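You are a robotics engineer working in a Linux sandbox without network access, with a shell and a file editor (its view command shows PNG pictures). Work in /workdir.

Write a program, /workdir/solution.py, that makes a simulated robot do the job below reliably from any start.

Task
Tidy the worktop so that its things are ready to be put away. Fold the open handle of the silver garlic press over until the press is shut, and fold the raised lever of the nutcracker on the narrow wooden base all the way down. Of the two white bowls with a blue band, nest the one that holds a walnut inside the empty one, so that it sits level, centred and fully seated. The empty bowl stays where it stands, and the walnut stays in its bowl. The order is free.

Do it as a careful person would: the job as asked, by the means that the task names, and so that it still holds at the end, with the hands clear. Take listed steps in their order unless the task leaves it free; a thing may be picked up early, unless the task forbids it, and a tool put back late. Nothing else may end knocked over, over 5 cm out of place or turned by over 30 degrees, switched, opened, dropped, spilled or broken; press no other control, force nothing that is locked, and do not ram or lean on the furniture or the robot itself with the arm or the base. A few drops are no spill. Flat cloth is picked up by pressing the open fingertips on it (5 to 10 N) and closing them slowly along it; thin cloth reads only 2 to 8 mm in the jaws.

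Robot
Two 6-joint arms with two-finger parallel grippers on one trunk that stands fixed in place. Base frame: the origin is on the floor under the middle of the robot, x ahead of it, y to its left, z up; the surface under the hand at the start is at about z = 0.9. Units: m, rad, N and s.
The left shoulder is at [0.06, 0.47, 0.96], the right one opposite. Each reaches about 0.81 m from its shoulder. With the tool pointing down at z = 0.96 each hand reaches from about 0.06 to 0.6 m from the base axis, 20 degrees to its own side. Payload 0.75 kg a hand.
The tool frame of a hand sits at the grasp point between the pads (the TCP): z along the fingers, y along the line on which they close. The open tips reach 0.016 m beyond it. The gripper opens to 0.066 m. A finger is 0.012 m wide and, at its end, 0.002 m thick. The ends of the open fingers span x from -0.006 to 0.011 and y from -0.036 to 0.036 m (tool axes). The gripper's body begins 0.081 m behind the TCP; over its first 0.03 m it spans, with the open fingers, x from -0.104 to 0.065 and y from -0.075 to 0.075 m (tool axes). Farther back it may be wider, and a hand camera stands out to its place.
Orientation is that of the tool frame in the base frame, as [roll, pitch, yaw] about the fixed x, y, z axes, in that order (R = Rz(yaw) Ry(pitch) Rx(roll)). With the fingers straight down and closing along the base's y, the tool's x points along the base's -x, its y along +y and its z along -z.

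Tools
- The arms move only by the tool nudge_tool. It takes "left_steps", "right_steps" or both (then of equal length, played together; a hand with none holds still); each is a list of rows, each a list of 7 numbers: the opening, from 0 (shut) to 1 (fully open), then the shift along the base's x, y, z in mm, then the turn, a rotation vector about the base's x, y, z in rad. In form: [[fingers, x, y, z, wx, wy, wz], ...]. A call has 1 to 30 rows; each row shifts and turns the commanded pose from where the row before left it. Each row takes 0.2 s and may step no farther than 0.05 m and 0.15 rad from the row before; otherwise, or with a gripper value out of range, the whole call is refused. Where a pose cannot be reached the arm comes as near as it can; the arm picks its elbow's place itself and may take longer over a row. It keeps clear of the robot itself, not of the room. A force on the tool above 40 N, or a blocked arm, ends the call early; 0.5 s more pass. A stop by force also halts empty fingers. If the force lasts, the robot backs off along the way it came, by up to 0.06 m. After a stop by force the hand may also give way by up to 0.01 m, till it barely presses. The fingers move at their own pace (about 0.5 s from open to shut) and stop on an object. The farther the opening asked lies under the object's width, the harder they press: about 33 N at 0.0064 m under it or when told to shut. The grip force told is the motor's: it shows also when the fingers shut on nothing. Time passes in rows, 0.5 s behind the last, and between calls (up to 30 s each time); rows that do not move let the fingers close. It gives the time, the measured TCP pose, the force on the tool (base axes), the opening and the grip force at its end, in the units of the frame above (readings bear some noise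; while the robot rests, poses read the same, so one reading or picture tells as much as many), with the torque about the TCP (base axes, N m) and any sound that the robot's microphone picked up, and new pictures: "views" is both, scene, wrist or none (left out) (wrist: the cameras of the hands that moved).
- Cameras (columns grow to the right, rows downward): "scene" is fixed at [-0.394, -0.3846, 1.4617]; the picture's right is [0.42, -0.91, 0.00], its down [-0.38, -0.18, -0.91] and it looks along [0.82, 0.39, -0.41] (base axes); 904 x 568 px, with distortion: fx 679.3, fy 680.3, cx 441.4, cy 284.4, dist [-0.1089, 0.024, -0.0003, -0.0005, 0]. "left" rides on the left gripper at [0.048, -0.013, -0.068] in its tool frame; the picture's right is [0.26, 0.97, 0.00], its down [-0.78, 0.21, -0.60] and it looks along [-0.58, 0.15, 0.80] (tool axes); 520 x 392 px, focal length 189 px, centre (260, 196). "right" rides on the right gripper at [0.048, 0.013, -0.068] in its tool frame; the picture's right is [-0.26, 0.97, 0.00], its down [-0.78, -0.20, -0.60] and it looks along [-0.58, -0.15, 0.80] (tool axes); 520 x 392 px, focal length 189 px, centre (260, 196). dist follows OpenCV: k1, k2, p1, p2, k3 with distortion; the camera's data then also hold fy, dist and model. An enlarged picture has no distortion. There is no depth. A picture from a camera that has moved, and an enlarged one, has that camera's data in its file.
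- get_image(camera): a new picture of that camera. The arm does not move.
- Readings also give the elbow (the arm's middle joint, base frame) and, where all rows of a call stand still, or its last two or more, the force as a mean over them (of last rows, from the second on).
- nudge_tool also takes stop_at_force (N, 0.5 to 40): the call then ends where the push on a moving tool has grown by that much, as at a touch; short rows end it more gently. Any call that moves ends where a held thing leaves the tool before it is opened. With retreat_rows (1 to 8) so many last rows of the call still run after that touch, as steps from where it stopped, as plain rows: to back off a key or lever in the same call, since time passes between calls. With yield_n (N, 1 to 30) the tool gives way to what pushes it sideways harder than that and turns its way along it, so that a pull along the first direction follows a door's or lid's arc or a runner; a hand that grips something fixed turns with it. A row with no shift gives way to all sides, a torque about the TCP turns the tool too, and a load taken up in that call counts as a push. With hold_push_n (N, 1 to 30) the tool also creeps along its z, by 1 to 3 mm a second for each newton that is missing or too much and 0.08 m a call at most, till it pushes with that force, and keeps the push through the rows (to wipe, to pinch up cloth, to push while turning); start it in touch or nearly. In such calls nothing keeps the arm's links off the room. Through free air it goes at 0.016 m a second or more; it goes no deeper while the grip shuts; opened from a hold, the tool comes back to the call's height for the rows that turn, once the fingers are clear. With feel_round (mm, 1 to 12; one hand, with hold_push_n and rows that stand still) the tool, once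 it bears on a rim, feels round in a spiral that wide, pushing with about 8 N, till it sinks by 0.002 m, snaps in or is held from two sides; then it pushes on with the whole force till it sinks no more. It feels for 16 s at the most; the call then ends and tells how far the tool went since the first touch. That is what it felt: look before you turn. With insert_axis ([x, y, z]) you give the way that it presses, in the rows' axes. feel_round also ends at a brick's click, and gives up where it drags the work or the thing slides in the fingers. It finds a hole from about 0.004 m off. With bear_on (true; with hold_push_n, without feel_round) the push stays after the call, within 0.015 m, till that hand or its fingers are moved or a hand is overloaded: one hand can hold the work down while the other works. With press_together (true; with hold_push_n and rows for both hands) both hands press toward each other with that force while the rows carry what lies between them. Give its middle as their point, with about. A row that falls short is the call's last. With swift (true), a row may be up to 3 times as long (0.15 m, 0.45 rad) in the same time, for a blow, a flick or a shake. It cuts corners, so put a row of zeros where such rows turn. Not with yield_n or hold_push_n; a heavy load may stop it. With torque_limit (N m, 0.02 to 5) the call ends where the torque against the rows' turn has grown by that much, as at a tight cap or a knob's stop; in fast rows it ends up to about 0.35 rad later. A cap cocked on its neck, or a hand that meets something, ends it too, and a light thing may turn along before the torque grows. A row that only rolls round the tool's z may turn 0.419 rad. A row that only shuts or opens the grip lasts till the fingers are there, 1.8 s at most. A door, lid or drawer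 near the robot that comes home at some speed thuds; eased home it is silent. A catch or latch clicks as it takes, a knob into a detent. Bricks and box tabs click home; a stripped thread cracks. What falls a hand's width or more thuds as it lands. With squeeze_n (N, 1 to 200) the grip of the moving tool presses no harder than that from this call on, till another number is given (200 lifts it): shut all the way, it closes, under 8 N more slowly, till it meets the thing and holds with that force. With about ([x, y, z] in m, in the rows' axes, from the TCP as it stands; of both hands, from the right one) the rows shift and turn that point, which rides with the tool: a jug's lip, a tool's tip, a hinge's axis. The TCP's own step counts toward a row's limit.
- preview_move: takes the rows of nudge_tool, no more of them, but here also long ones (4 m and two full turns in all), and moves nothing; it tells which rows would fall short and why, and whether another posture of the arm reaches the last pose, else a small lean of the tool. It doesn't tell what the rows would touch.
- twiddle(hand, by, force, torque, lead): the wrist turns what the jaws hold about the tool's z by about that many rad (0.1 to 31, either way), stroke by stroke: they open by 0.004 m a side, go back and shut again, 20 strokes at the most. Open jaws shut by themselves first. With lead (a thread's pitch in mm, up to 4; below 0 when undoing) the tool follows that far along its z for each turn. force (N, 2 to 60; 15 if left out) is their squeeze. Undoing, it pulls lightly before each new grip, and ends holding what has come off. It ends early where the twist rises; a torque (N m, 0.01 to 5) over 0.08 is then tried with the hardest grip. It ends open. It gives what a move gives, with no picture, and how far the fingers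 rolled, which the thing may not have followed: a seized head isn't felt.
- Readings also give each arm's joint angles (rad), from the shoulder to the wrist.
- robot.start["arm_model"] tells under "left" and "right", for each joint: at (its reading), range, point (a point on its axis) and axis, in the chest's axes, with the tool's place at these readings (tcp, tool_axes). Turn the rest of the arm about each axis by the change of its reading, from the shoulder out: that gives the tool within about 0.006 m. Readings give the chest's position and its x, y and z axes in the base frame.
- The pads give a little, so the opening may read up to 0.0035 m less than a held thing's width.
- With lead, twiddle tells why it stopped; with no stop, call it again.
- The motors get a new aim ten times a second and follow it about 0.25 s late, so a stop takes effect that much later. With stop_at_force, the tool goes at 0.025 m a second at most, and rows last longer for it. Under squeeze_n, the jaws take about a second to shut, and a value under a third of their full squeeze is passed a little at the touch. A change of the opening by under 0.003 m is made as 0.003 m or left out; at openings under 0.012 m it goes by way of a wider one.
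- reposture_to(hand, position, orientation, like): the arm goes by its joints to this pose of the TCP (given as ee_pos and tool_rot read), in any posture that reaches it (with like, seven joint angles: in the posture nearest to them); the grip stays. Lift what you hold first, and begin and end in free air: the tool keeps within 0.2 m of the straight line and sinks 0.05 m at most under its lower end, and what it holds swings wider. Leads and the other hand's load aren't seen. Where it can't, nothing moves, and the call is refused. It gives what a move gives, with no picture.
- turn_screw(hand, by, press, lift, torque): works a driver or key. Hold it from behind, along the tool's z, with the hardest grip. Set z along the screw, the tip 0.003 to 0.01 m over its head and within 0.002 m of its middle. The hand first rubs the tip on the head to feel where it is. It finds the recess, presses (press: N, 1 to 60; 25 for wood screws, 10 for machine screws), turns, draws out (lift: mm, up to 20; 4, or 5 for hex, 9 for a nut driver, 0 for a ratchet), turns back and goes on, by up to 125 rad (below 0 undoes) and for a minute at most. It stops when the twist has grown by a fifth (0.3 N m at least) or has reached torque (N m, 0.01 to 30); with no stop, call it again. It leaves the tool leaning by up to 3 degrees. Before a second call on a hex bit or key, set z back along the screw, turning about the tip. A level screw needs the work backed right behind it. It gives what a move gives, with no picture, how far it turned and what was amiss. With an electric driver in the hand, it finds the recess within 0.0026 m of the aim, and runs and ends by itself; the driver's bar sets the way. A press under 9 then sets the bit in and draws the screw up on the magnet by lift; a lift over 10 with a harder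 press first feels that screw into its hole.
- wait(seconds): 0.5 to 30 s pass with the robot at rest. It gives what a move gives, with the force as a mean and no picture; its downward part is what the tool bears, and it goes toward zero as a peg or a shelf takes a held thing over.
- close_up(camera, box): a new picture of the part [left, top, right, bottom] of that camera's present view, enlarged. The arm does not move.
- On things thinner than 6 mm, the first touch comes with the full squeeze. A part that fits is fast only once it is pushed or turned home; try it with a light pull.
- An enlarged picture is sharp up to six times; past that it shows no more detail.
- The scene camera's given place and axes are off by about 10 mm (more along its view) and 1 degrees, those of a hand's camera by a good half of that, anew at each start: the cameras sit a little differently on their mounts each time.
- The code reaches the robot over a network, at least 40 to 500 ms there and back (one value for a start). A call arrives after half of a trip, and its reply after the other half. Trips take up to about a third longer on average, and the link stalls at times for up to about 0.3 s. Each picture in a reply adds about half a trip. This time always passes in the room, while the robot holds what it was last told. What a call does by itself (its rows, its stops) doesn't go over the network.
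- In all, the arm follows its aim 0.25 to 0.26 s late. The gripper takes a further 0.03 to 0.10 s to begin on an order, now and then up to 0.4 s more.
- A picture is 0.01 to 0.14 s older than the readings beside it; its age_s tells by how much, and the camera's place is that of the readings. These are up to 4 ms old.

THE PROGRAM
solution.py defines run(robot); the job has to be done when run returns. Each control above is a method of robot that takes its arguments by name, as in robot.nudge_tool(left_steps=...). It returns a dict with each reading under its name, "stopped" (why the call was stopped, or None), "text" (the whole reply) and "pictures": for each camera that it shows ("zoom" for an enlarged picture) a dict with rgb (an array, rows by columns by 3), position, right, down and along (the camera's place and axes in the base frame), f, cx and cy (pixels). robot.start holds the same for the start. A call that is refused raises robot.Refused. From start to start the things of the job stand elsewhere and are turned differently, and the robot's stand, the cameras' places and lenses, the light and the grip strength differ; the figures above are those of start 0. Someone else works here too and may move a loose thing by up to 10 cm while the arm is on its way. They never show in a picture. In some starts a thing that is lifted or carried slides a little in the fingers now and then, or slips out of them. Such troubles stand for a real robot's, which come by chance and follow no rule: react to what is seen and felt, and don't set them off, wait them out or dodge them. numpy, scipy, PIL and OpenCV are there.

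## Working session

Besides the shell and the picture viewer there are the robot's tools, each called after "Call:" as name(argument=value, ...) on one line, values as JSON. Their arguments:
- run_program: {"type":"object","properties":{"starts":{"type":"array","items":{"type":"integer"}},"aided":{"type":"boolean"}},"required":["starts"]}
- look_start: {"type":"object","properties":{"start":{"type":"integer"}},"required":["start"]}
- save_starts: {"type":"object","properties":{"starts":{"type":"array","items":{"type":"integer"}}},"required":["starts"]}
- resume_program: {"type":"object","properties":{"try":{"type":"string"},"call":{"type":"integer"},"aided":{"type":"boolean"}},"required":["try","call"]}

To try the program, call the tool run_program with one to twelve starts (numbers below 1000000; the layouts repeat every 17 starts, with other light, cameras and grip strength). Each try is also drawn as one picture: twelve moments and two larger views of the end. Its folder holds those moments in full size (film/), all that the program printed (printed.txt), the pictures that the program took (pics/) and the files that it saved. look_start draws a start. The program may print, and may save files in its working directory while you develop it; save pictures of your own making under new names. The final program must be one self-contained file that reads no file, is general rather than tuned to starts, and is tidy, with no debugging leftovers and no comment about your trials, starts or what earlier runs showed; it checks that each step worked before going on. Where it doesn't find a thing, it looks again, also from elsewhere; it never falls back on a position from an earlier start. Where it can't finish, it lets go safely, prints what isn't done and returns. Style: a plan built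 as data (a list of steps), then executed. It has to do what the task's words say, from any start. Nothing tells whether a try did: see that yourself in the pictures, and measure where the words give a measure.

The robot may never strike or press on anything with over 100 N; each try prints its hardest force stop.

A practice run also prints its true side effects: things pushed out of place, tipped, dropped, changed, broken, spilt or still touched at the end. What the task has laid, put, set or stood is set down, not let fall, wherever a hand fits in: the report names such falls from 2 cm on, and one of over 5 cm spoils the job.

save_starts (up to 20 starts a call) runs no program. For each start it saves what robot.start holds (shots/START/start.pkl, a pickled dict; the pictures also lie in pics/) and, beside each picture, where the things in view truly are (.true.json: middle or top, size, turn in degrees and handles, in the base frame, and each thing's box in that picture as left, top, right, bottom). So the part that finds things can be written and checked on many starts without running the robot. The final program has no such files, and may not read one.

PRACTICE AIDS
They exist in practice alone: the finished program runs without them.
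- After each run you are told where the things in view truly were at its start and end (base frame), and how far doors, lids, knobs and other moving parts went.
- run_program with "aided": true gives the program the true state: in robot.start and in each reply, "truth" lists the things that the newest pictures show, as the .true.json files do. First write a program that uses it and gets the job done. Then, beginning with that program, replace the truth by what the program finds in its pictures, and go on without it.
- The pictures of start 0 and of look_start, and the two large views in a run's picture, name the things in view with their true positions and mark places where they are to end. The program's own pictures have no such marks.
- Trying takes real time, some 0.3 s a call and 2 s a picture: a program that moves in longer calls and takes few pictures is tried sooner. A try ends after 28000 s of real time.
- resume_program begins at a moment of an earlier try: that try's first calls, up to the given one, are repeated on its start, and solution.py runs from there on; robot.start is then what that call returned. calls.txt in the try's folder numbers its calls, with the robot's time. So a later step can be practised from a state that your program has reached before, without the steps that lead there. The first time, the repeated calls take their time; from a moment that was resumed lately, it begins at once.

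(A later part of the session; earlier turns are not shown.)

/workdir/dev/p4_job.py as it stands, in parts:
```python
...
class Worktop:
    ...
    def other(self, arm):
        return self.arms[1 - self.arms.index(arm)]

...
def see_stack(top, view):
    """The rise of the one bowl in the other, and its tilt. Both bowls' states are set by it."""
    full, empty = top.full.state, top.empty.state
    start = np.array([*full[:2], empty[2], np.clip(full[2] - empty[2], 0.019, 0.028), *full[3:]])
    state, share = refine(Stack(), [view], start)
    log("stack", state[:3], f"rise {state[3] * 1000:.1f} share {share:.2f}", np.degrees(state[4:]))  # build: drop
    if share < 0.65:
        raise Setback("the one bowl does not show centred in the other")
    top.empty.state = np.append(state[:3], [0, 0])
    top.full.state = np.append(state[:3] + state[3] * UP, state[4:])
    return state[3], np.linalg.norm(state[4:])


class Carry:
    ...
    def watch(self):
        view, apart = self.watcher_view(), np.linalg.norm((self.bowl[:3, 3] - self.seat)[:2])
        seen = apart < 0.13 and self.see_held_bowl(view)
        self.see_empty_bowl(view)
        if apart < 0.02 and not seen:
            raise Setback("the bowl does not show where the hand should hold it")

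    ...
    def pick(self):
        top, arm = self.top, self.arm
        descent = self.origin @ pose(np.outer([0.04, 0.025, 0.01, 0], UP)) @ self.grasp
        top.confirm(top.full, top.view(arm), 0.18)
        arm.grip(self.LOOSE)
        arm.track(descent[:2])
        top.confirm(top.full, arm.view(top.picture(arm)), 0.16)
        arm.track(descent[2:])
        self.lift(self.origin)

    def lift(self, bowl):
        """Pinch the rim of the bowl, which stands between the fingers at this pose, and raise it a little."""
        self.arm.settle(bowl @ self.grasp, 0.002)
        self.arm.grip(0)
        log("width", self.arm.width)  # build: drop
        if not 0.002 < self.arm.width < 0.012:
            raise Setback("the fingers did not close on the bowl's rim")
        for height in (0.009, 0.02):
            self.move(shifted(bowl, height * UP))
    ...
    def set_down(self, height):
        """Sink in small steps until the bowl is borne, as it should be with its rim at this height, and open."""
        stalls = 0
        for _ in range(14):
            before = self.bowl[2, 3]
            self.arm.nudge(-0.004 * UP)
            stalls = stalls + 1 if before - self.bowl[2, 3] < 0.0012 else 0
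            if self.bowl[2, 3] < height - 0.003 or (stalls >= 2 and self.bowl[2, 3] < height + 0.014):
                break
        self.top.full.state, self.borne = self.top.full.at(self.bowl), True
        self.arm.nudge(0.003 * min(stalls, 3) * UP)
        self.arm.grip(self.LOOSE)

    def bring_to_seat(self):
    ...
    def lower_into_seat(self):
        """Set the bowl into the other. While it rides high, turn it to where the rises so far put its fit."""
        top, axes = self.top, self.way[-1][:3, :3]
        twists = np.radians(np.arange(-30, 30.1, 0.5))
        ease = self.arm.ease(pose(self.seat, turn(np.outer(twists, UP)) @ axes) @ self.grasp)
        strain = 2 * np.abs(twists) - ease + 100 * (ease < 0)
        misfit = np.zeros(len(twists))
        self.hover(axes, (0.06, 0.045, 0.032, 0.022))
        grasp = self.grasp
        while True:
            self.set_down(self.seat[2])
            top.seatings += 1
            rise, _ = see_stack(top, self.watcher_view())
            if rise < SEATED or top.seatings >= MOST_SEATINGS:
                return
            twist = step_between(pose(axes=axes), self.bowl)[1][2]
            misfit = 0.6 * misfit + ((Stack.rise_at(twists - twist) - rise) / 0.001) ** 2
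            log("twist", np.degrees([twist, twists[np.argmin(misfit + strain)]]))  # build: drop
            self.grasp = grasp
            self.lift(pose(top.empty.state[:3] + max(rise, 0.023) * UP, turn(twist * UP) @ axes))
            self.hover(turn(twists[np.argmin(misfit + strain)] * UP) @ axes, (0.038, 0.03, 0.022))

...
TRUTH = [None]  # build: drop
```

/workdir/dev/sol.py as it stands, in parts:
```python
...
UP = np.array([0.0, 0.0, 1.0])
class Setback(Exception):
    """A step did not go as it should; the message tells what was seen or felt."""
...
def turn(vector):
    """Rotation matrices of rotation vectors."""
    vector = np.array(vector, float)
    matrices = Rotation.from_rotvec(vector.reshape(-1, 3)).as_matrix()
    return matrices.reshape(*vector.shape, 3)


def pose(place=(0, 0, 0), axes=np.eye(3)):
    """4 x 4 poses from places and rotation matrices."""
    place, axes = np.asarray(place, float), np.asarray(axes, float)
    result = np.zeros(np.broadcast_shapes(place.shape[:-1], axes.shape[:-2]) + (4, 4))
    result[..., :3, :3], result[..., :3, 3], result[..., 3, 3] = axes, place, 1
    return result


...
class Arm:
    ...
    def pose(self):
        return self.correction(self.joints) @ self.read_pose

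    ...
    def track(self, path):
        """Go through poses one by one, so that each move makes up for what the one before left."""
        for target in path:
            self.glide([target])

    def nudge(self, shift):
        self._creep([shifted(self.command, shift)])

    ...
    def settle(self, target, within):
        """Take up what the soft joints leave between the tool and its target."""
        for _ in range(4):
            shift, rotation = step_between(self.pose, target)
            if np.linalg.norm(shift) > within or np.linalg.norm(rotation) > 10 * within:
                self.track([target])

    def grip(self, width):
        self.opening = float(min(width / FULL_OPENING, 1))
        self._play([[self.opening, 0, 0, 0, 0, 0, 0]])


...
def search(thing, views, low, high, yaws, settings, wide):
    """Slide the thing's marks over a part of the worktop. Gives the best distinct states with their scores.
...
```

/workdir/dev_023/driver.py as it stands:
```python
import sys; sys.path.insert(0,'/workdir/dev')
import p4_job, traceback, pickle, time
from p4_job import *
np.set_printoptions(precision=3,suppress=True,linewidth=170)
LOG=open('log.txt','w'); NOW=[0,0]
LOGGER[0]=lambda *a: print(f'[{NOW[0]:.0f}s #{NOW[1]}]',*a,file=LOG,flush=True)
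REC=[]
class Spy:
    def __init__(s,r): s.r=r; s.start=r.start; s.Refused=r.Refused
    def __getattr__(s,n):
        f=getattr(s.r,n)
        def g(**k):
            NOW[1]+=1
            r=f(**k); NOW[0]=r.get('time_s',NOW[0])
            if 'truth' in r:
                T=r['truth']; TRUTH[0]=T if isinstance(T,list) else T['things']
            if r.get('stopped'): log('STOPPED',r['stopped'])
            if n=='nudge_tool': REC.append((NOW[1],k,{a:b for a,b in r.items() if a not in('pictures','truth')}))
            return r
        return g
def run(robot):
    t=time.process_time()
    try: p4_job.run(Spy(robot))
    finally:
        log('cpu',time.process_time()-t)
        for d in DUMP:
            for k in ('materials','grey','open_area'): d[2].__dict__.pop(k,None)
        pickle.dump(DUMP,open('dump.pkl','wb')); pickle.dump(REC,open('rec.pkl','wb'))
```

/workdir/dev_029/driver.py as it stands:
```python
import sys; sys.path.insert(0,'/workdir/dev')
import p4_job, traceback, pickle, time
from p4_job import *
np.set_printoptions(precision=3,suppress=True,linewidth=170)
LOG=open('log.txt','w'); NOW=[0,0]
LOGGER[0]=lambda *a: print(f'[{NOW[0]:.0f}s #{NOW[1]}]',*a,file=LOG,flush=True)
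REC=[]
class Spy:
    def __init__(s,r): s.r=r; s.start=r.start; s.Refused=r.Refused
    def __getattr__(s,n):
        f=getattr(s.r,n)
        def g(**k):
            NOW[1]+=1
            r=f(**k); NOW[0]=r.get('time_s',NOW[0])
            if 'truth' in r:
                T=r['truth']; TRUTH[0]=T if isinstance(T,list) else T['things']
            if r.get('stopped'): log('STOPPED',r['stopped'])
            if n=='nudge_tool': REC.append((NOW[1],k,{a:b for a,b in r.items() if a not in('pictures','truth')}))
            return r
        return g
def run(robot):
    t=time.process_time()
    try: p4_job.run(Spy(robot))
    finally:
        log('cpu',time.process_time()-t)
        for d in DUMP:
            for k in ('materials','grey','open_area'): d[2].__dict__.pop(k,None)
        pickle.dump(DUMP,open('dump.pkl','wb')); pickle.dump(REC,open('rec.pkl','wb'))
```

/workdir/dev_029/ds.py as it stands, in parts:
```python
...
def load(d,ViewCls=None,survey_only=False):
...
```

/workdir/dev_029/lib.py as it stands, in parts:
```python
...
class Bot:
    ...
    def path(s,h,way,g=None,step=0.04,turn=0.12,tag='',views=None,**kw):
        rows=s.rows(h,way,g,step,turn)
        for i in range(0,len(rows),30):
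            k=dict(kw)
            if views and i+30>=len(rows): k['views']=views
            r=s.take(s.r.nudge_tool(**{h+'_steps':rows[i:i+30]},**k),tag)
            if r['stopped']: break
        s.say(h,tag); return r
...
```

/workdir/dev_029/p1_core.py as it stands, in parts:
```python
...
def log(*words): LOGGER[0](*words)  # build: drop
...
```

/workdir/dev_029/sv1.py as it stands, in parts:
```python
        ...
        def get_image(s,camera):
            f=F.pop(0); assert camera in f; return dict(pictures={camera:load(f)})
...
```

```bash
cd /workdir && cat > dev/drift.py <<'E'
import sys,pickle,glob,os; sys.path.insert(0,'/workdir/dev')
from p4_job import *
for d in sorted(sum((glob.glob(f'/workdir/runs/{a}*') for a in sys.argv[1:]),[])):
    if not os.path.exists(d+'/dump.pkl'): continue
    rows=[]
    for e in pickle.load(open(d+'/dump.pkl','rb')):
        if e[-1] and e[0]=='watch':
            b=sorted([t for t in e[-1] if t['name']=='bowl' and 'centre' in t],key=lambda t:t['centre'][2])
            if len(b)==2: rows.append(b)
    if not rows: continue
    o=np.array(rows[0][0]['centre'][:2]); y0=rows[0][0]['yaw']
    n=int(d.split('start')[1])
    out=[]
    for lo,up in rows:
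        dd=(np.array(lo['centre'][:2])-o)*1000; rel=(np.array(up['centre'])-lo['centre'])*1000
        if np.hypot(*rel[:2])<20 and rel[2]<45: out.append(f"h{rel[2]:.0f}:{dd[0]:.0f},{dd[1]:.0f},{(lo['yaw']-y0+180)%360-180:.0f}")
    print(d[-12:],'L%d'%(n%17),o,y0,' '.join(out))
E
python3 dev/drift.py 020 021 022 023
```

```text
020_start136 L0 [ 0.631 -0.101] -74.0 h42:0,0,0 h18:1,1,2
020_start138 L2 [ 0.66  -0.044] 71.0 h45:0,0,0 h18:2,2,6
020_start140 L4 [ 0.638 -0.104] -108.0 h45:0,0,0 h40:0,0,0 h18:0,1,2
020_start144 L8 [ 0.509 -0.024] 123.0 h39:0,0,0 h18:1,-1,1
020_start145 L9 [0.646 0.065] -103.0 h41:0,0,0 h26:1,0,0 h41:1,-1,0 h27:2,-1,0 h44:2,-1,0 h18:2,-1,0
020_start147 L11 [ 0.62  -0.098] 106.0 h40:0,0,0 h19:0,3,-4
020_start148 L12 [0.574 0.137] 135.0 h38:0,0,0 h28:2,-4,3 h42:1,-5,1 h18:0,-6,0
020_start150 L14 [0.611 0.15 ] -73.0 h40:0,0,0 h18:0,0,1
021_start137 L1 [ 0.666 -0.146] -7.0 h41:0,0,0 h27:1,0,0 h40:1,3,2 h19:2,3,2
021_start138 L2 [ 0.66  -0.044] 71.0 h43:0,0,0 h18:-3,2,3
021_start140 L4 [ 0.638 -0.104] -108.0 h40:0,0,0 h18:2,2,3
021_start148 L12 [0.574 0.137] 135.0 h40:0,0,0 h25:2,-1,0 h38:1,-2,-1 h27:1,-2,0 h41:-1,-2,-1 h18:-1,-2,-3
021_start149 L13 [0.525 0.013] 168.0 
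021_start151 L15 [0.568 0.031] 170.0 h40:0,0,0 h25:0,0,0 h40:-1,0,0 h18:-1,-1,1
022_start152 L16 [0.684 0.093] -6.0 h18:-2,0,-4
022_start153 L0 [ 0.631 -0.101] -74.0 h38:0,0,0 h27:1,1,1 h43:-1,0,0 h40:-1,0,0 h18:-1,0,1
022_start154 L1 [ 0.666 -0.146] -7.0 h41:0,0,0 h26:0,2,4 h44:-1,3,4 h28:-1,3,5 h42:-1,1,4 h18:1,1,4
022_start155 L2 [ 0.66  -0.044] 71.0 h45:1,1,1 h20:-5,8,4 h33:-9,18,8 h38:-9,18,8 h18:-9,18,8
022_start157 L4 [ 0.638 -0.104] -108.0 h45:0,0,0 h19:-1,4,7
022_start158 L5 [ 0.5   -0.008] -162.0 h40:0,0,0 h28:1,1,0 h42:1,1,0 h37:1,1,0 h19:5,3,0
023_start146 L10 [ 0.571 -0.056] -126.0 h42:0,0,0 h25:1,2,0 h42:2,8,13 h23:3,9,14 h45:0,10,16 h43:0,10,16 h19:-1,16,23
023_start154 L1 [ 0.666 -0.146] -7.0 h29:0,0,0 h39:-2,6,5 h18:-2,6,5
023_start160 L7 [0.643 0.15 ] -14.0 h42:0,0,0 h18:0,-2,-4
023_start161 L8 [ 0.509 -0.024] 123.0 h41:0,0,0 h18:1,1,0
023_start162 L9 [0.646 0.065] -103.0 h41:0,0,0 h26:0,0,0 h39:-1,1,0 h28:1,2,-1 h38:2,2,-2 h19:1,4,1
023_start164 L11 [ 0.62  -0.098] 106.0 h44:0,0,0 h28:-1,0,-2 h39:-2,3,3 h41:-2,3,3 h18:-3,2,1
```

```bash
cd /workdir && cp solution.py final_v1.py && grep -n get_image runs/033_start333331/calls.txt | awk -F: '{print $2}' | awk '$1>135{printf "%s(%s) ",$1,$2}'; cat > solution.py <<'E'
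def run(robot):
    for camera in ("scene", "right", "left"):
        truth = robot.get_image(camera=camera)["truth"]
        things = truth if isinstance(truth, list) else truth["things"]
        print(camera, [(t.get("centre") or t.get("top"), t.get("yaw"), t.get("tilt")) for t in things if t["name"] == "bowl"])
E
```

```text
139(286.2) 141(291.6) 150(308.5) 152(314.8) 154(320.2) 156(328.1) 158(330.5) 160(333.5) 162(336.5) 164(339.0) 166(342.4) 168(348.7) 170(351.1) 172(354.0) 174(357.1) 176(359.8) 178(363.0) 181(376.2) 185(390.2) 186(390.8) 190(395.7) 197(404.4) 199(409.2) 201(410.9) 203(412.6) 205(414.2) 207(415.9) 216(424.2) 223(432.5) 225(434.0) 227(435.7) 237(445.0) 246(455.5) 248(456.9) 250(458.4) 263(470.7) 270(481.3) 272(483.0) 274(484.4) 283(492.8) 290(502.5) 292(503.9) 294(505.7) 306(517.0) 314(533.0) 
```

Call:
resume_program(try="runs/033_start333331", call=150, aided=true)

```text
start 333331: the program ran to its end; ended at 309 s after 3 calls; force stops 0; side effects: none; picture: runs/034_start333331/film.png
truly, at the start (base frame, m): garlic press handle middle [0.39, 0.086, 0.966], turned to 150.0 degrees (shut 0.0, open 150.0); nutcracker lever middle [0.608, -0.218, 1.105], turned to -79.9 degrees (shut -80.0, open 7.0); bowl middle [0.327, -0.153, 0.935], turned -90.0 degrees; coffee mill crank middle [0.61, -0.402, 1.103], turned to 0.0 degrees (shut 0.0, open 360.0); garlic press middle [0.39, 0.231, 0.914], turned -90.0 degrees; sponge middle [0.43, -0.73, 0.916]; walnut middle [0.326, -0.164, 0.918], turned -91.0 degrees; kitchen scale tare button middle [0.564, -0.645, 0.919], slid to -0.0 (shut 0.0, open 0.002); lever nutcracker middle [0.53, -0.218, 0.936], turned -90.0 degrees; coffee mill middle [0.68, -0.39, 0.99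], turned -80.0 degrees; coffee mill drawer middle [0.67, -0.392, 0.929], slid to 0.0 (shut 0.0, open 0.075); orange half middle [0.615, 0.674, 0.931], turned -50.0 degrees; kitchen scale middle [0.65, -0.59, 0.909], turned -90.0 degrees
truly, at the end (base frame, m): garlic press handle middle [0.391, 0.217, 0.931], turned to -0.0 degrees (shut 0.0, open 150.0); nutcracker lever middle [0.489, -0.218, 0.945], turned to 7.0 degrees (shut -80.0, open 7.0); bowl middle [0.45, 0.046, 0.935], turned -28.0 degrees; bowl middle [0.575, 0.138, 0.935], turned 135.0 degrees; walnut middle [0.453, 0.023, 0.917], turned -113.0 degrees; garlic press middle [0.391, 0.231, 0.914], turned -91.0 degrees; coffee mill crank middle [0.61, -0.402, 1.103], turned to 0.0 degrees (shut 0.0, open 360.0); lever nutcracker middle [0.53, -0.218, 0.936], turned -90.0 degrees; waxing pad middle [0.73, 0.35, 0.915]; sponge middle [0.43, -0.73, 0.916]; wide brush middle [0.858, 0.042, 1.011], turned -90.0 degrees; wax tin middle [0.83, 0.182, 0.915], turned -90.0 degrees; kitchen scale tare button middle [0.564, -0.645, 0.919], slid to -0.0 (shut 0.0, open 0.002); narrow brush middle [0.882, 0.042, 1.011], turned -90.0 degrees; brush jar middle [0.87, 0.042, 0.955], turned -90.0 degrees; coffee mill middle [0.68, -0.39, 0.99], turned -80.0 degrees
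truly, parts that move: garlic press handle turns from 0 (shut) to 150 (open) degrees: 150 at the start, -0 to 150 on the way, -0 at the end; nutcracker lever turns from -80 (shut) to 7 (open) degrees: -79.9 at the start, -79.9 to 7 on the way, 7 at the end; coffee mill crank turns from 0 (shut) to 360 (open) degrees: 0 at the start, 0 to 0 on the way, 0 at the end; kitchen scale tare button slides from 0 (shut) to 2 (open) mm: -0 at the start, -0 to -0 on the way, -0 at the end; coffee mill drawer slides from 0 (shut) to 75 (open) mm: 0 at the start, 0 to 0 on the way, 0 at the end; pepper mill top turns from 0 (shut) to 360 (open) degrees: -0 at the start, -0 to -0 on the way, -0 at the end; salt mill top turns from 0 (shut) to 360 (open) degrees: -0 at the start, -0 to -0 on the way, -0 at the end
scene [([0.45, 0.046, 0.935], -28.0, 0), ([0.575, 0.138, 0.935], 135.0, 0)]
right [([0.45, 0.046, 0.935], -28.0, 0), ([0.575, 0.138, 0.935], 135.0, 0)]
left [([0.45, 0.046, 0.935], -28.0, 0), ([0.575, 0.138, 0.935], 135.0, 0)]
```

Call:
resume_program(try="runs/033_start333331", call=314, aided=true)

```text
start 333331: the program ran to its end; ended at 534 s after 3 calls; force stops 0; side effects: bowl was pushed out of place; picture: runs/035_start333331/film.png
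truly, at the start (base frame, m): garlic press handle middle [0.39, 0.086, 0.966], turned to 150.0 degrees (shut 0.0, open 150.0); nutcracker lever middle [0.608, -0.218, 1.105], turned to -79.9 degrees (shut -80.0, open 7.0); bowl middle [0.327, -0.153, 0.935], turned -90.0 degrees; coffee mill crank middle [0.61, -0.402, 1.103], turned to 0.0 degrees (shut 0.0, open 360.0); garlic press middle [0.39, 0.231, 0.914], turned -90.0 degrees; sponge middle [0.43, -0.73, 0.916]; walnut middle [0.326, -0.164, 0.918], turned -91.0 degrees; kitchen scale tare button middle [0.564, -0.645, 0.919], slid to -0.0 (shut 0.0, open 0.002); lever nutcracker middle [0.53, -0.218, 0.936], turned -90.0 degrees; coffee mill middle [0.68, -0.39, 0.99], turned -80.0 degrees; coffee mill drawer middle [0.67, -0.392, 0.929], slid to 0.0 (shut 0.0, open 0.075); orange half middle [0.615, 0.674, 0.931], turned -50.0 degrees; kitchen scale middle [0.65, -0.59, 0.909], turned -90.0 degrees
truly, at the end (base frame, m): garlic press handle middle [0.391, 0.217, 0.931], turned to -0.0 degrees (shut 0.0, open 150.0); nutcracker lever middle [0.489, -0.218, 0.945], turned to 7.0 degrees (shut -80.0, open 7.0); bowl middle [0.573, 0.113, 0.961], turned -34.0 degrees; bowl middle [0.573, 0.113, 0.935], turned 96.0 degrees; walnut middle [0.573, 0.091, 0.942], turned -119.0 degrees; garlic press middle [0.391, 0.231, 0.914], turned -91.0 degrees; waxing pad middle [0.73, 0.35, 0.915]; wax tin middle [0.83, 0.182, 0.915], turned -90.0 degrees; coffee mill crank middle [0.61, -0.402, 1.103], turned to 0.0 degrees (shut 0.0, open 360.0); wide brush middle [0.858, 0.042, 1.011], turned -90.0 degrees; sponge middle [0.43, -0.73, 0.916]; narrow brush middle [0.882, 0.042, 1.011], turned -90.0 degrees; citrus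 press middle [0.705, 0.502, 1.017], turned -90.0 degrees; brush jar middle [0.87, 0.042, 0.955], turned -90.0 degrees; kitchen scale tare button middle [0.564, -0.645, 0.919], slid to -0.0 (shut 0.0, open 0.002); top linen drawer middle [0.455, -0.04, 0.784], slid to 0.0 (shut 0.0, open 0.4)
truly, parts that move: garlic press handle turns from 0 (shut) to 150 (open) degrees: 150 at the start, -0 to 150 on the way, -0 at the end; nutcracker lever turns from -80 (shut) to 7 (open) degrees: -79.9 at the start, -79.9 to 7 on the way, 7 at the end; coffee mill crank turns from 0 (shut) to 360 (open) degrees: 0 at the start, 0 to 0 on the way, 0 at the end; kitchen scale tare button slides from 0 (shut) to 2 (open) mm: -0 at the start, -0 to -0 on the way, -0 at the end; coffee mill drawer slides from 0 (shut) to 75 (open) mm: 0 at the start, 0 to 0 on the way, 0 at the end; top linen drawer slides from 0 (shut) to 400 (open) mm: 0 at the start, 0 to 0 on the way, 0 at the end
scene [([0.573, 0.113, 0.961], -34.0, 0), ([0.573, 0.113, 0.935], 96.0, 0)]
right [([0.573, 0.113, 0.961], -34.0, 0), ([0.573, 0.113, 0.935], 96.0, 0)]
left [([0.573, 0.113, 0.961], -34.0, 0), ([0.573, 0.113, 0.935], 96.0, 0)]
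```

```bash
cd /workdir && cp solution.py dev/probe.py && cp final_v1.py solution.py && cmp solution.py dev/sol.py && echo restored
```

```text
restored
```

```bash
cd /workdir && python3 - <<'E'
s=open('dev/driver.py').read()
s=s.replace("            if r.get('stopped')","""                b=sorted([t for t in TRUTH[0] if t['name']=='bowl' and 'centre' in t],key=lambda t:t['centre'][2])
                if len(b)==2 and np.hypot(*np.subtract(b[1]['centre'],b[0]['centre'])[:2])<0.05:
                    fs=[f.name for f in traceback.extract_stack() if f.filename.endswith('p4_job.py')][3:]
                    fs+=[f.name for f in traceback.extract_stack() if f.filename.endswith('p1_core.py')][:1]
                    rel=np.subtract(b[1]['centre'],b[0]['centre'])*1000
                    log('T','>'.join(fs[1:] or fs),'low %.0f %.0f %.0f'%(b[0]['centre'][0]*1000,b[0]['centre'][1]*1000,b[0]['yaw']),'up %.0f %.0f %.0f yaw %.0f tilt %s'%(*rel,b[1]['yaw'],b[1]['tilt']))
            if r.get('stopped')""")
open('dev/driver.py','w').write(s)
E
cp dev/driver.py solution.py
```

```text
(no output)
```

Call:
run_program(starts=[333331,146,155], aided=true)

```text
start 333331: the program ran to its end; ended at 378 s after 213 calls; force stops 0; side effects: none; picture: runs/036_start333331/film.png
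truly, at the start (base frame, m): garlic press handle middle [0.39, 0.086, 0.966], turned to 150.0 degrees (shut 0.0, open 150.0); nutcracker lever middle [0.608, -0.218, 1.105], turned to -79.9 degrees (shut -80.0, open 7.0); bowl middle [0.327, -0.153, 0.935], turned -90.0 degrees; coffee mill crank middle [0.61, -0.402, 1.103], turned to 0.0 degrees (shut 0.0, open 360.0); garlic press middle [0.39, 0.231, 0.914], turned -90.0 degrees; sponge middle [0.43, -0.73, 0.916]; walnut middle [0.326, -0.164, 0.918], turned -91.0 degrees; kitchen scale tare button middle [0.564, -0.645, 0.919], slid to -0.0 (shut 0.0, open 0.002); lever nutcracker middle [0.53, -0.218, 0.936], turned -90.0 degrees; coffee mill middle [0.68, -0.39, 0.99], turned -80.0 degrees; coffee mill drawer middle [0.67, -0.392, 0.929], slid to 0.0 (shut 0.0, open 0.075); orange half middle [0.615, 0.674, 0.931], turned -50.0 degrees; kitchen scale middle [0.65, -0.59, 0.909], turned -90.0 degrees
truly, at the end (base frame, m): garlic press handle middle [0.389, 0.217, 0.931], turned to -0.0 degrees (shut 0.0, open 150.0); nutcracker lever middle [0.489, -0.218, 0.945], turned to 7.0 degrees (shut -80.0, open 7.0); bowl middle [0.572, 0.134, 0.954], turned -78.0 degrees; coffee mill crank middle [0.61, -0.402, 1.103], turned to 0.0 degrees (shut 0.0, open 360.0); garlic press middle [0.388, 0.231, 0.914], turned -88.0 degrees; sponge middle [0.43, -0.73, 0.916]; kitchen scale tare button middle [0.564, -0.645, 0.919], slid to -0.0 (shut 0.0, open 0.002); lever nutcracker middle [0.53, -0.218, 0.936], turned -90.0 degrees; coffee mill middle [0.68, -0.39, 0.99], turned -80.0 degrees; coffee mill drawer middle [0.67, -0.392, 0.929], slid to 0.0 (shut 0.0, open 0.075); kitchen scale middle [0.65, -0.59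, 0.909], turned -90.0 degrees; orange half middle [0.615, 0.674, 0.931], turned -50.0 degrees
truly, parts that move: garlic press handle turns from 0 (shut) to 150 (open) degrees: 150 at the start, -0 to 150 on the way, -0 at the end; nutcracker lever turns from -80 (shut) to 7 (open) degrees: -79.9 at the start, -79.9 to 7 on the way, 7 at the end; coffee mill crank turns from 0 (shut) to 360 (open) degrees: 0 at the start, 0 to 0 on the way, 0 at the end; kitchen scale tare button slides from 0 (shut) to 2 (open) mm: -0 at the start, -0 to -0 on the way, -0 at the end; coffee mill drawer slides from 0 (shut) to 75 (open) mm: 0 at the start, 0 to 0 on the way, 0 at the end; top linen drawer slides from 0 (shut) to 400 (open) mm: 0 at the start, 0 to 0 on the way, 0 at the end; pepper mill top turns from 0 (shut) to 360 (open) degrees: -0 at the start, -0 to -0 on the way, -0 at the end; salt mill top turns from 0 (shut) to 360 (open) degrees: -0 at the start, -0 to -0 on the way, -0 at the end

start 146: the program ran to its end; ended at 357 s after 187 calls; force stops 0; side effects: none; picture: runs/036_start146/film.png
truly, at the start (base frame, m): garlic press handle middle [0.49, -0.006, 0.966], turned to 150.0 degrees (shut 0.0, open 150.0); nutcracker lever middle [0.708, -0.31, 1.105], turned to -79.9 degrees (shut -80.0, open 7.0); bowl middle [0.427, -0.245, 0.935], turned -90.0 degrees; walnut middle [0.426, -0.256, 0.918], turned -91.0 degrees; coffee mill crank middle [0.71, -0.502, 1.103], turned to 0.0 degrees (shut 0.0, open 360.0); lever nutcracker middle [0.63, -0.31, 0.936], turned -90.0 degrees
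truly, at the end (base frame, m): garlic press handle middle [0.49, 0.125, 0.931], turned to -0.0 degrees (shut 0.0, open 150.0); nutcracker lever middle [0.589, -0.31, 0.945], turned to 7.0 degrees (shut -80.0, open 7.0); bowl middle [0.569, -0.046, 0.953], turned -79.0 degrees; coffee mill crank middle [0.71, -0.502, 1.103], turned to 0.0 degrees (shut 0.0, open 360.0); lever nutcracker middle [0.63, -0.31, 0.936], turned -90.0 degrees
truly, parts that move: garlic press handle turns from 0 (shut) to 150 (open) degrees: 150 at the start, -0 to 150 on the way, -0 at the end; nutcracker lever turns from -80 (shut) to 7 (open) degrees: -79.9 at the start, -79.9 to 7 on the way, 7 at the end; coffee mill crank turns from 0 (shut) to 360 (open) degrees: 0 at the start, 0 to 0 on the way, 0 at the end; top linen drawer slides from 0 (shut) to 400 (open) mm: 0 at the start, 0 to 0 on the way, 0 at the end; coffee mill drawer slides from 0 (shut) to 75 (open) mm: 0 at the start, 0 to 0 on the way, 0 at the end; pepper mill top turns from 0 (shut) to 360 (open) degrees: -0 at the start, -0 to -0 on the way, -0 at the end; salt mill top turns from 0 (shut) to 360 (open) degrees: -0 at the start, -0 to -0 on the way, -0 at the end; middle linen drawer slides from 0 (shut) to 400 (open) mm: 0 at the start, 0 to 0 on the way, 0 at the end

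start 155: the program ran to its end; ended at 405 s after 196 calls; force stops 0; side effects: none; picture: runs/036_start155/film.png
truly, at the start (base frame, m): garlic press handle middle [0.44, 0.047, 0.966], turned to 150.0 degrees (shut 0.0, open 150.0); nutcracker lever middle [0.658, -0.257, 1.105], turned to -79.9 degrees (shut -80.0, open 7.0); bowl middle [0.377, -0.192, 0.935], turned -90.0 degrees; coffee mill crank middle [0.66, -0.452, 1.103], turned to 0.0 degrees (shut 0.0, open 360.0); walnut middle [0.376, -0.203, 0.918], turned -91.0 degrees; garlic press middle [0.44, 0.192, 0.914], turned -90.0 degrees; sponge middle [0.48, -0.78, 0.916]; lever nutcracker middle [0.58, -0.257, 0.936], turned -90.0 degrees
truly, at the end (base frame, m): garlic press handle middle [0.439, 0.178, 0.931], turned to -0.0 degrees (shut 0.0, open 150.0); nutcracker lever middle [0.539, -0.257, 0.945], turned to 7.0 degrees (shut -80.0, open 7.0); bowl middle [0.659, -0.044, 0.953], turned -82.0 degrees; coffee mill crank middle [0.66, -0.452, 1.103], turned to 0.0 degrees (shut 0.0, open 360.0); garlic press middle [0.438, 0.192, 0.914], turned -88.0 degrees; lever nutcracker middle [0.58, -0.257, 0.936], turned -90.0 degrees; sponge middle [0.48, -0.78, 0.916]
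truly, parts that move: garlic press handle turns from 0 (shut) to 150 (open) degrees: 150 at the start, -0 to 150 on the way, -0 at the end; nutcracker lever turns from -80 (shut) to 7 (open) degrees: -79.9 at the start, -79.9 to 7 on the way, 7 at the end; coffee mill crank turns from 0 (shut) to 360 (open) degrees: 0 at the start, 0 to 0 on the way, 0 at the end; top linen drawer slides from 0 (shut) to 400 (open) mm: 0 at the start, 0 to 0 on the way, 0 at the end; coffee mill drawer slides from 0 (shut) to 75 (open) mm: 0 at the start, 0 to 0 on the way, 0 at the end; pepper mill top turns from 0 (shut) to 360 (open) degrees: -0 at the start, -0 to -0 on the way, -0 at the end; salt mill top turns from 0 (shut) to 360 (open) degrees: -0 at the start, -0 to -0 on the way, -0 at the end; middle linen drawer slides from 0 (shut) to 400 (open) mm: 0 at the start, 0 to 0 on the way, 0 at the end
Setback in nesting the bowls: the one bowl does not show centred in the other
Setback in nesting the bowls: the one bowl does not show centred in the other
Setback in nesting the bowls: the one bowl does not show centred in the other
```

```bash
cd /workdir && cp final_v1.py solution.py; for d in runs/036_*; do echo == $d; grep -E "\] (T |twist|stack|SETBACK|width|left|right)" $d/log.txt | sed -E 's/^\[[0-9]+s #([0-9]+)\]/\1/; s/lower_into_seat>//; s/ T / /' | grep -v -E "picture|park|look" | cut -c1-110 | awk '{k=$0; sub(/^[0-9]+ /,"",k); if(k!=p) print; p=k}' | tail -n +3 | head -120; done
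```

```text
== runs/036_start146
119 right [array([1.   , 0.047, 0.033, 0.047]), array([171.,   0.])]
130 width 0.0046
135 move>glide low 571 -56 -126 up -2 0 70 yaw -90 tilt 2
137 hover>move>glide low 571 -56 -126 up 8 -2 71 yaw -88 tilt 3
139 hover>move>glide low 571 -56 -126 up 10 -6 55 yaw -88 tilt 4
141 hover>move>glide low 571 -56 -126 up -1 1 50 yaw -90 tilt 0
143 hover>move>glide low 571 -56 -126 up -1 3 42 yaw -89 tilt 1
145 set_down>nudge low 571 -56 -126 up -1 3 39 yaw -89 tilt 1
146 set_down>nudge low 571 -56 -126 up -1 2 35 yaw -89 tilt 1
147 set_down>nudge low 571 -56 -126 up 0 2 31 yaw -89 tilt 1
148 set_down>nudge low 571 -56 -126 up 0 1 26 yaw -89 tilt 1
149 set_down>nudge low 571 -55 -126 up 0 0 24 yaw -89 tilt 1
150 set_down>nudge low 572 -55 -125 up 0 0 24 yaw -89 tilt 1
151 set_down>nudge low 572 -54 -125 up 0 0 24 yaw -89 tilt 1
152 set_down>nudge low 572 -54 -125 up 1 0 24 yaw -89 tilt 1
153 set_down>nudge low 572 -54 -125 up 1 0 23 yaw -89 tilt 1
154 set_down>grip low 572 -54 -125 up 1 0 23 yaw -90 tilt 0
155 stack [ 0.576 -0.061  0.969] rise 23.4 share 0.95 [ 0.089 -0.598]
155 twist [0.263 5.   ]
156 lift>settle low 572 -54 -125 up 1 0 23 yaw -90 tilt 0
159 lift>grip low 571 -48 -112 up -1 0 22 yaw -84 tilt 2
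159 width 0.0034
160 lift>move>glide low 571 -47 -113 up 0 1 26 yaw -83 tilt 1
161 lift>move>glide low 571 -47 -113 up 3 2 39 yaw -84 tilt 1
162 hover>move>glide low 571 -47 -113 up 0 1 53 yaw -79 tilt 1
164 hover>move>glide low 571 -47 -113 up -1 -1 49 yaw -79 tilt 1
166 hover>move>glide low 571 -47 -113 up -2 -1 39 yaw -79 tilt 1
168 set_down>nudge low 571 -47 -113 up -3 -1 36 yaw -79 tilt 1
169 set_down>nudge low 571 -47 -113 up -2 0 32 yaw -79 tilt 1
170 set_down>nudge low 571 -47 -113 up -2 0 30 yaw -79 tilt 0
171 set_down>nudge low 570 -46 -111 up -1 -1 26 yaw -78 tilt 1
172 set_down>nudge low 569 -46 -110 up 0 -1 22 yaw -78 tilt 0
173 set_down>nudge low 568 -46 -109 up 0 0 19 yaw -78 tilt 0
174 set_down>nudge low 568 -46 -109 up 1 0 19 yaw -79 tilt 1
175 set_down>nudge low 569 -46 -109 up 0 0 19 yaw -79 tilt 1
176 set_down>nudge low 568 -46 -109 up 1 0 18 yaw -79 tilt 1
177 set_down>grip low 568 -46 -109 up 1 0 18 yaw -79 tilt 0
178 stack [ 0.572 -0.053  0.969] rise 18.1 share 0.95 [ 0.357 -0.747]
179 grip low 568 -46 -109 up 1 0 18 yaw -79 tilt 0
180 track low 568 -46 -109 up 1 0 18 yaw -79 tilt 0
184 go>grip low 568 -46 -109 up 1 0 18 yaw -79 tilt 0
185 go>follow low 568 -46 -109 up 1 0 18 yaw -79 tilt 0
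186 stack [ 0.574 -0.051  0.971] rise 17.8 share 0.91 [ 0.229 -0.004]
== runs/036_start155
122 right [array([0.512, 0.032, 0.024, 0.034]), array([279.,   0.])]
133 width 0.0065
138 move>glide low 660 -44 71 up -8 0 65 yaw -87 tilt 2
140 hover>move>glide low 660 -44 71 up -1 4 78 yaw -86 tilt 1
142 hover>move>glide low 660 -44 71 up -1 6 66 yaw -86 tilt 1
144 hover>move>glide low 660 -44 71 up -1 4 48 yaw -86 tilt 1
146 hover>move>glide low 660 -44 71 up -2 3 39 yaw -86 tilt 1
148 set_down>nudge low 660 -44 71 up -2 2 35 yaw -86 tilt 1
149 set_down>nudge low 660 -44 71 up -1 2 34 yaw -86 tilt 1
150 set_down>nudge low 660 -44 71 up -1 2 32 yaw -86 tilt 1
151 set_down>nudge low 660 -44 71 up -1 1 30 yaw -86 tilt 1
152 set_down>nudge low 660 -44 71 up 0 0 26 yaw -86 tilt 1
153 set_down>nudge low 660 -44 71 up 0 1 25 yaw -86 tilt 1
154 set_down>nudge low 660 -43 70 up 0 0 24 yaw -86 tilt 1
156 set_down>grip low 660 -43 70 up 0 0 23 yaw -86 tilt 0
157 stack [ 0.659 -0.052  0.97 ] rise 23.6 share 0.94 [-0.149 -0.699]
157 twist [-0.141  5.   ]
158 lift>grip low 659 -43 70 up 0 0 22 yaw -85 tilt 0
158 width 0.0063
159 lift>move>glide low 659 -43 69 up -1 1 29 yaw -85 tilt 1
160 lift>move>glide low 659 -43 69 up 3 0 47 yaw -86 tilt 0
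161 hover>move>glide low 659 -43 69 up 0 4 48 yaw -80 tilt 1
163 hover>move>glide low 659 -43 69 up 1 0 48 yaw -81 tilt 1
165 hover>move>glide low 659 -43 69 up 0 -1 39 yaw -81 tilt 1
167 set_down>nudge low 659 -43 69 up -1 -1 36 yaw -80 tilt 1
168 set_down>nudge low 659 -43 69 up -1 -1 33 yaw -80 tilt 1
170 set_down>nudge low 659 -43 69 up -1 -2 28 yaw -81 tilt 1
171 set_down>nudge low 659 -43 69 up -1 -1 29 yaw -80 tilt 1
172 set_down>nudge low 659 -43 69 up -1 -1 26 yaw -80 tilt 1
173 set_down>nudge low 659 -44 69 up -1 0 23 yaw -81 tilt 1
174 set_down>nudge low 659 -44 69 up -1 -1 20 yaw -81 tilt 2
175 set_down>nudge low 659 -44 69 up -1 0 20 yaw -81 tilt 2
176 set_down>nudge low 659 -44 69 up -1 0 19 yaw -81 tilt 2
177 set_down>nudge low 659 -45 69 up -1 0 19 yaw -81 tilt 2
178 set_down>grip low 659 -44 68 up 0 0 18 yaw -82 tilt 0
179 stack [ 0.658 -0.053  0.969] rise 18.4 share 0.94 [-0.315 -0.862]
180 grip low 659 -44 68 up 0 0 18 yaw -82 tilt 0
181 track low 659 -44 68 up 0 0 18 yaw -82 tilt 0
185 go>grip low 659 -44 68 up 0 0 18 yaw -82 tilt 0
186 go>follow low 659 -44 68 up 0 0 18 yaw -82 tilt 0
187 stack [ 0.659 -0.051  0.97 ] rise 18.3 share 0.65 [ 0.159 -0.438]
187 SETBACK the one bowl does not show centred in the other
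188 go>follow low 659 -44 68 up 0 0 18 yaw -82 tilt 0
189 stack [ 0.658 -0.05   0.97 ] rise 18.4 share 0.64 [ 0.069 -0.142]
189 SETBACK the one bowl does not show centred in the other
190 go>follow low 659 -44 68 up 0 0 18 yaw -82 tilt 0
191 stack [ 0.657 -0.051  0.973] rise 16.9 share 0.64 [-0.182  0.09 ]
191 SETBACK the one bowl does not show centred in the other
192 go>follow low 659 -44 68 up 0 0 18 yaw -82 tilt 0
193 stack [ 0.658 -0.05   0.97 ] rise 18.4 share 0.69 [ 0.102 -0.115]
194 follow low 659 -44 68 up 0 0 18 yaw -82 tilt 0
== runs/036_start333331
119 left [array([0.877, 0.046, 0.033, 0.04 ]), array([178.,   0.])]
133 width 0.0034
140 move>glide low 574 137 135 up -1 1 84 yaw -85 tilt 3
142 hover>move>glide low 574 137 135 up 2 2 77 yaw -84 tilt 0
144 hover>move>glide low 574 137 135 up 2 0 65 yaw -85 tilt 1
146 hover>move>glide low 574 137 135 up 1 -1 50 yaw -84 tilt 0
148 hover>move>glide low 574 137 135 up 0 -1 40 yaw -85 tilt 0
150 set_down>nudge low 574 137 135 up 0 -1 36 yaw -85 tilt 0
151 set_down>nudge low 574 137 135 up -1 -1 32 yaw -85 tilt 0
152 set_down>nudge low 574 137 135 up 0 -1 29 yaw -84 tilt 0
153 set_down>nudge low 574 137 135 up 0 0 25 yaw -84 tilt 0
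154 set_down>nudge low 574 136 135 up 1 0 25 yaw -84 tilt 0
155 set_down>nudge low 575 136 135 up 0 0 26 yaw -84 tilt 1
157 set_down>grip low 575 136 135 up 0 0 26 yaw -84 tilt 1
158 stack [0.585 0.128 0.971] rise 25.3 share 0.92 [-0.346 -0.496]
158 twist [ 0.323 -6.5  ]
159 lift>settle low 575 136 135 up 0 0 26 yaw -84 tilt 1
162 lift>grip low 574 135 134 up 0 0 25 yaw -85 tilt 0
162 width 0.0036
163 lift>move>glide low 573 135 133 up 0 1 28 yaw -86 tilt 1
164 lift>move>glide low 573 135 133 up 3 1 41 yaw -86 tilt 1
165 hover>move>glide low 573 135 133 up 0 -1 58 yaw -93 tilt 1
167 hover>move>glide low 573 135 133 up 3 2 48 yaw -92 tilt 1
169 hover>move>glide low 573 135 133 up 0 0 39 yaw -92 tilt 0
171 set_down>nudge low 573 135 133 up 0 0 36 yaw -92 tilt 0
172 set_down>nudge low 573 135 133 up 1 -1 33 yaw -92 tilt 0
173 set_down>nudge low 573 135 133 up 0 0 30 yaw -92 tilt 0
174 set_down>nudge low 573 135 133 up 0 0 27 yaw -92 tilt 0
175 set_down>nudge low 574 135 133 up 0 0 27 yaw -92 tilt 1
176 set_down>nudge low 574 135 134 up 0 -1 27 yaw -91 tilt 1
178 set_down>grip low 574 135 134 up 0 -1 27 yaw -91 tilt 1
179 stack [0.584 0.127 0.971] rise 26.9 share 0.91 [-0.48  -0.598]
179 twist [-6.088  6.   ]
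180 lift>settle low 574 135 134 up 0 -1 27 yaw -91 tilt 1
183 lift>grip low 573 135 134 up 0 -1 26 yaw -91 tilt 0
183 width 0.0034
184 lift>move>glide low 573 135 134 up 0 0 29 yaw -91 tilt 1
185 lift>move>glide low 573 135 134 up 3 1 41 yaw -91 tilt 1
186 hover>move>glide low 573 135 134 up 1 0 43 yaw -79 tilt 3
188 hover>move>glide low 573 135 134 up 0 0 48 yaw -79 tilt 0
190 hover>move>glide low 573 135 134 up -1 -1 43 yaw -79 tilt 0
192 set_down>nudge low 573 135 134 up -1 0 40 yaw -79 tilt 0
193 set_down>nudge low 573 135 134 up -1 0 39 yaw -79 tilt 0
194 set_down>nudge low 573 135 134 up -1 0 36 yaw -79 tilt 0
195 set_down>nudge low 573 135 134 up -1 0 33 yaw -78 tilt 0
196 set_down>nudge low 573 135 134 up -1 1 31 yaw -78 tilt 0
197 set_down>nudge low 573 135 134 up -1 0 27 yaw -78 tilt 1
198 set_down>nudge low 573 135 133 up -1 0 23 yaw -78 tilt 1
199 set_down>nudge low 571 134 131 up 0 1 19 yaw -79 tilt 1
200 set_down>nudge low 571 134 131 up 1 0 19 yaw -79 tilt 1
201 set_down>nudge low 572 134 132 up 0 0 19 yaw -78 tilt 1
203 set_down>grip low 572 134 132 up 0 0 19 yaw -78 tilt 1
204 stack [0.582 0.126 0.971] rise 18.5 share 0.94 [-0.145 -0.983]
205 grip low 572 134 132 up 0 0 19 yaw -78 tilt 1
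206 track low 572 134 132 up 0 0 19 yaw -78 tilt 1
210 go>grip low 572 134 132 up 0 0 19 yaw -78 tilt 1
211 go>follow low 572 134 132 up 0 0 19 yaw -78 tilt 1
212 stack [0.582 0.127 0.97 ] rise 18.7 share 0.87 [-0.585 -0.837]
```

```bash
cd /workdir && python3 - <<'E'
s=open('dev/p4_job.py').read()
def rep(a,b):
    global s
    assert s.count(a)==1,a
    s=s.replace(a,b)
rep('''        arm.track(descent[2:])
        self.lift(self.origin)

    def lift(self, bowl):
        """Pinch the rim of the bowl, which stands between the fingers at this pose, and raise it a little."""
        self.arm.settle(bowl @ self.grasp, 0.002)
        self.arm.grip(0)
        log("width", self.arm.width)  # build: drop
        if not 0.002 < self.arm.width < 0.012:
            raise Setback("the fingers did not close on the bowl's rim")
        for height''','''        arm.track(descent[2:])
        arm.settle(descent[-1], 0.002)
        arm.grip(0)
        log("width", arm.width)  # build: drop
        if not 0.002 < arm.width < 0.012:
            raise Setback("the fingers did not close on the bowl's rim")
        self.lift(self.origin)

    def lift(self, bowl):
        for height''')
rep('''as it should be with its rim at this height, and open."""''','''as it should be with its rim at this height."""''')
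rep('''        self.arm.nudge(0.003 * min(stalls, 3) * UP)
        self.arm.grip(self.LOOSE)
''','''        self.arm.nudge(0.003 * min(stalls, 3) * UP)
''')
rep('''        """Set the bowl into the other. While it rides high, turn it to where the rises so far put its fit."""
''','''        """Set the bowl into the other. While it rides high, turn it to where the rises so far put its fit.

        The fingers keep their hold all along, since a new pinch would drag both bowls round.
        """
''')
rep('''        grasp = self.grasp
        while True:''','''        while True:''')
rep('''            self.grasp = grasp
            self.lift(pose(top.empty.state[:3] + max(rise, 0.023) * UP, turn(twist * UP) @ axes))
''','''            self.lift(self.bowl)
            self.watch()
''')
rep('''    if share < 0.65:
        raise Setback("the one bowl does not show centred''','''    if share < 0.6:
        raise Setback("the one bowl does not show centred''')
open('dev/p4_job.py','w').write(s)
E
sed -n '/def lower_into_seat/,/def hover/p' dev/p4_job.py; cp dev/driver.py solution.py
cat > dev/seat.py <<'E'
import sys,re,glob
for d in sorted(sum((glob.glob(f'/workdir/runs/{a}*') for a in sys.argv[1:]),[])):
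    L=open(d+'/log.txt').read().splitlines()
    out=[];o=None;last=None
    for l in L:
        m=re.search(r'\] T (\S+) low (\S+) (\S+) (\S+) up (\S+) (\S+) (\S+) yaw (\S+) tilt (\S+)',l)
        if m:
            last=[float(v) for v in m.groups()[1:]]
            o=o or last
        m=re.search(r'stack .* rise (\S+) share (\S+)',l)
        if m and last: out.append(f"[{m[1]}/{last[5]:.0f} t{last[7]:.0f} s{m[2][1:]} d{last[0]-o[0]:.0f},{last[1]-o[1]:.0f},{(last[2]-o[2]+180)%360-180:.0f}]")
        if 'SETBACK' in l: out.append('SB:'+l.split('SETBACK')[1][:45])
    print(d.split('/')[-1],'L%d'%(int(d.split('start')[1])%17),' '.join(out))
E
```

```text
    def lower_into_seat(self):
        """Set the bowl into the other. While it rides high, turn it to where the rises so far put its fit.

        The fingers keep their hold all along, since a new pinch would drag both bowls round.
        """
        top, axes = self.top, self.way[-1][:3, :3]
        twists = np.radians(np.arange(-30, 30.1, 0.5))
        ease = self.arm.ease(pose(self.seat, turn(np.outer(twists, UP)) @ axes) @ self.grasp)
        strain = 2 * np.abs(twists) - ease + 100 * (ease < 0)
        misfit = np.zeros(len(twists))
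        self.hover(axes, (0.06, 0.045, 0.032, 0.022))
        while True:
            self.set_down(self.seat[2])
            top.seatings += 1
            rise, _ = see_stack(top, self.watcher_view())
            if rise < SEATED or top.seatings >= MOST_SEATINGS:
                return
            twist = step_between(pose(axes=axes), self.bowl)[1][2]
            misfit = 0.6 * misfit + ((Stack.rise_at(twists - twist) - rise) / 0.001) ** 2
            log("twist", np.degrees([twist, twists[np.argmin(misfit + strain)]]))  # build: drop
            self.lift(self.bowl)
            self.watch()
            self.hover(turn(twists[np.argmin(misfit + strain)] * UP) @ axes, (0.038, 0.03, 0.022))

    def hover(self, axes, heights):
```

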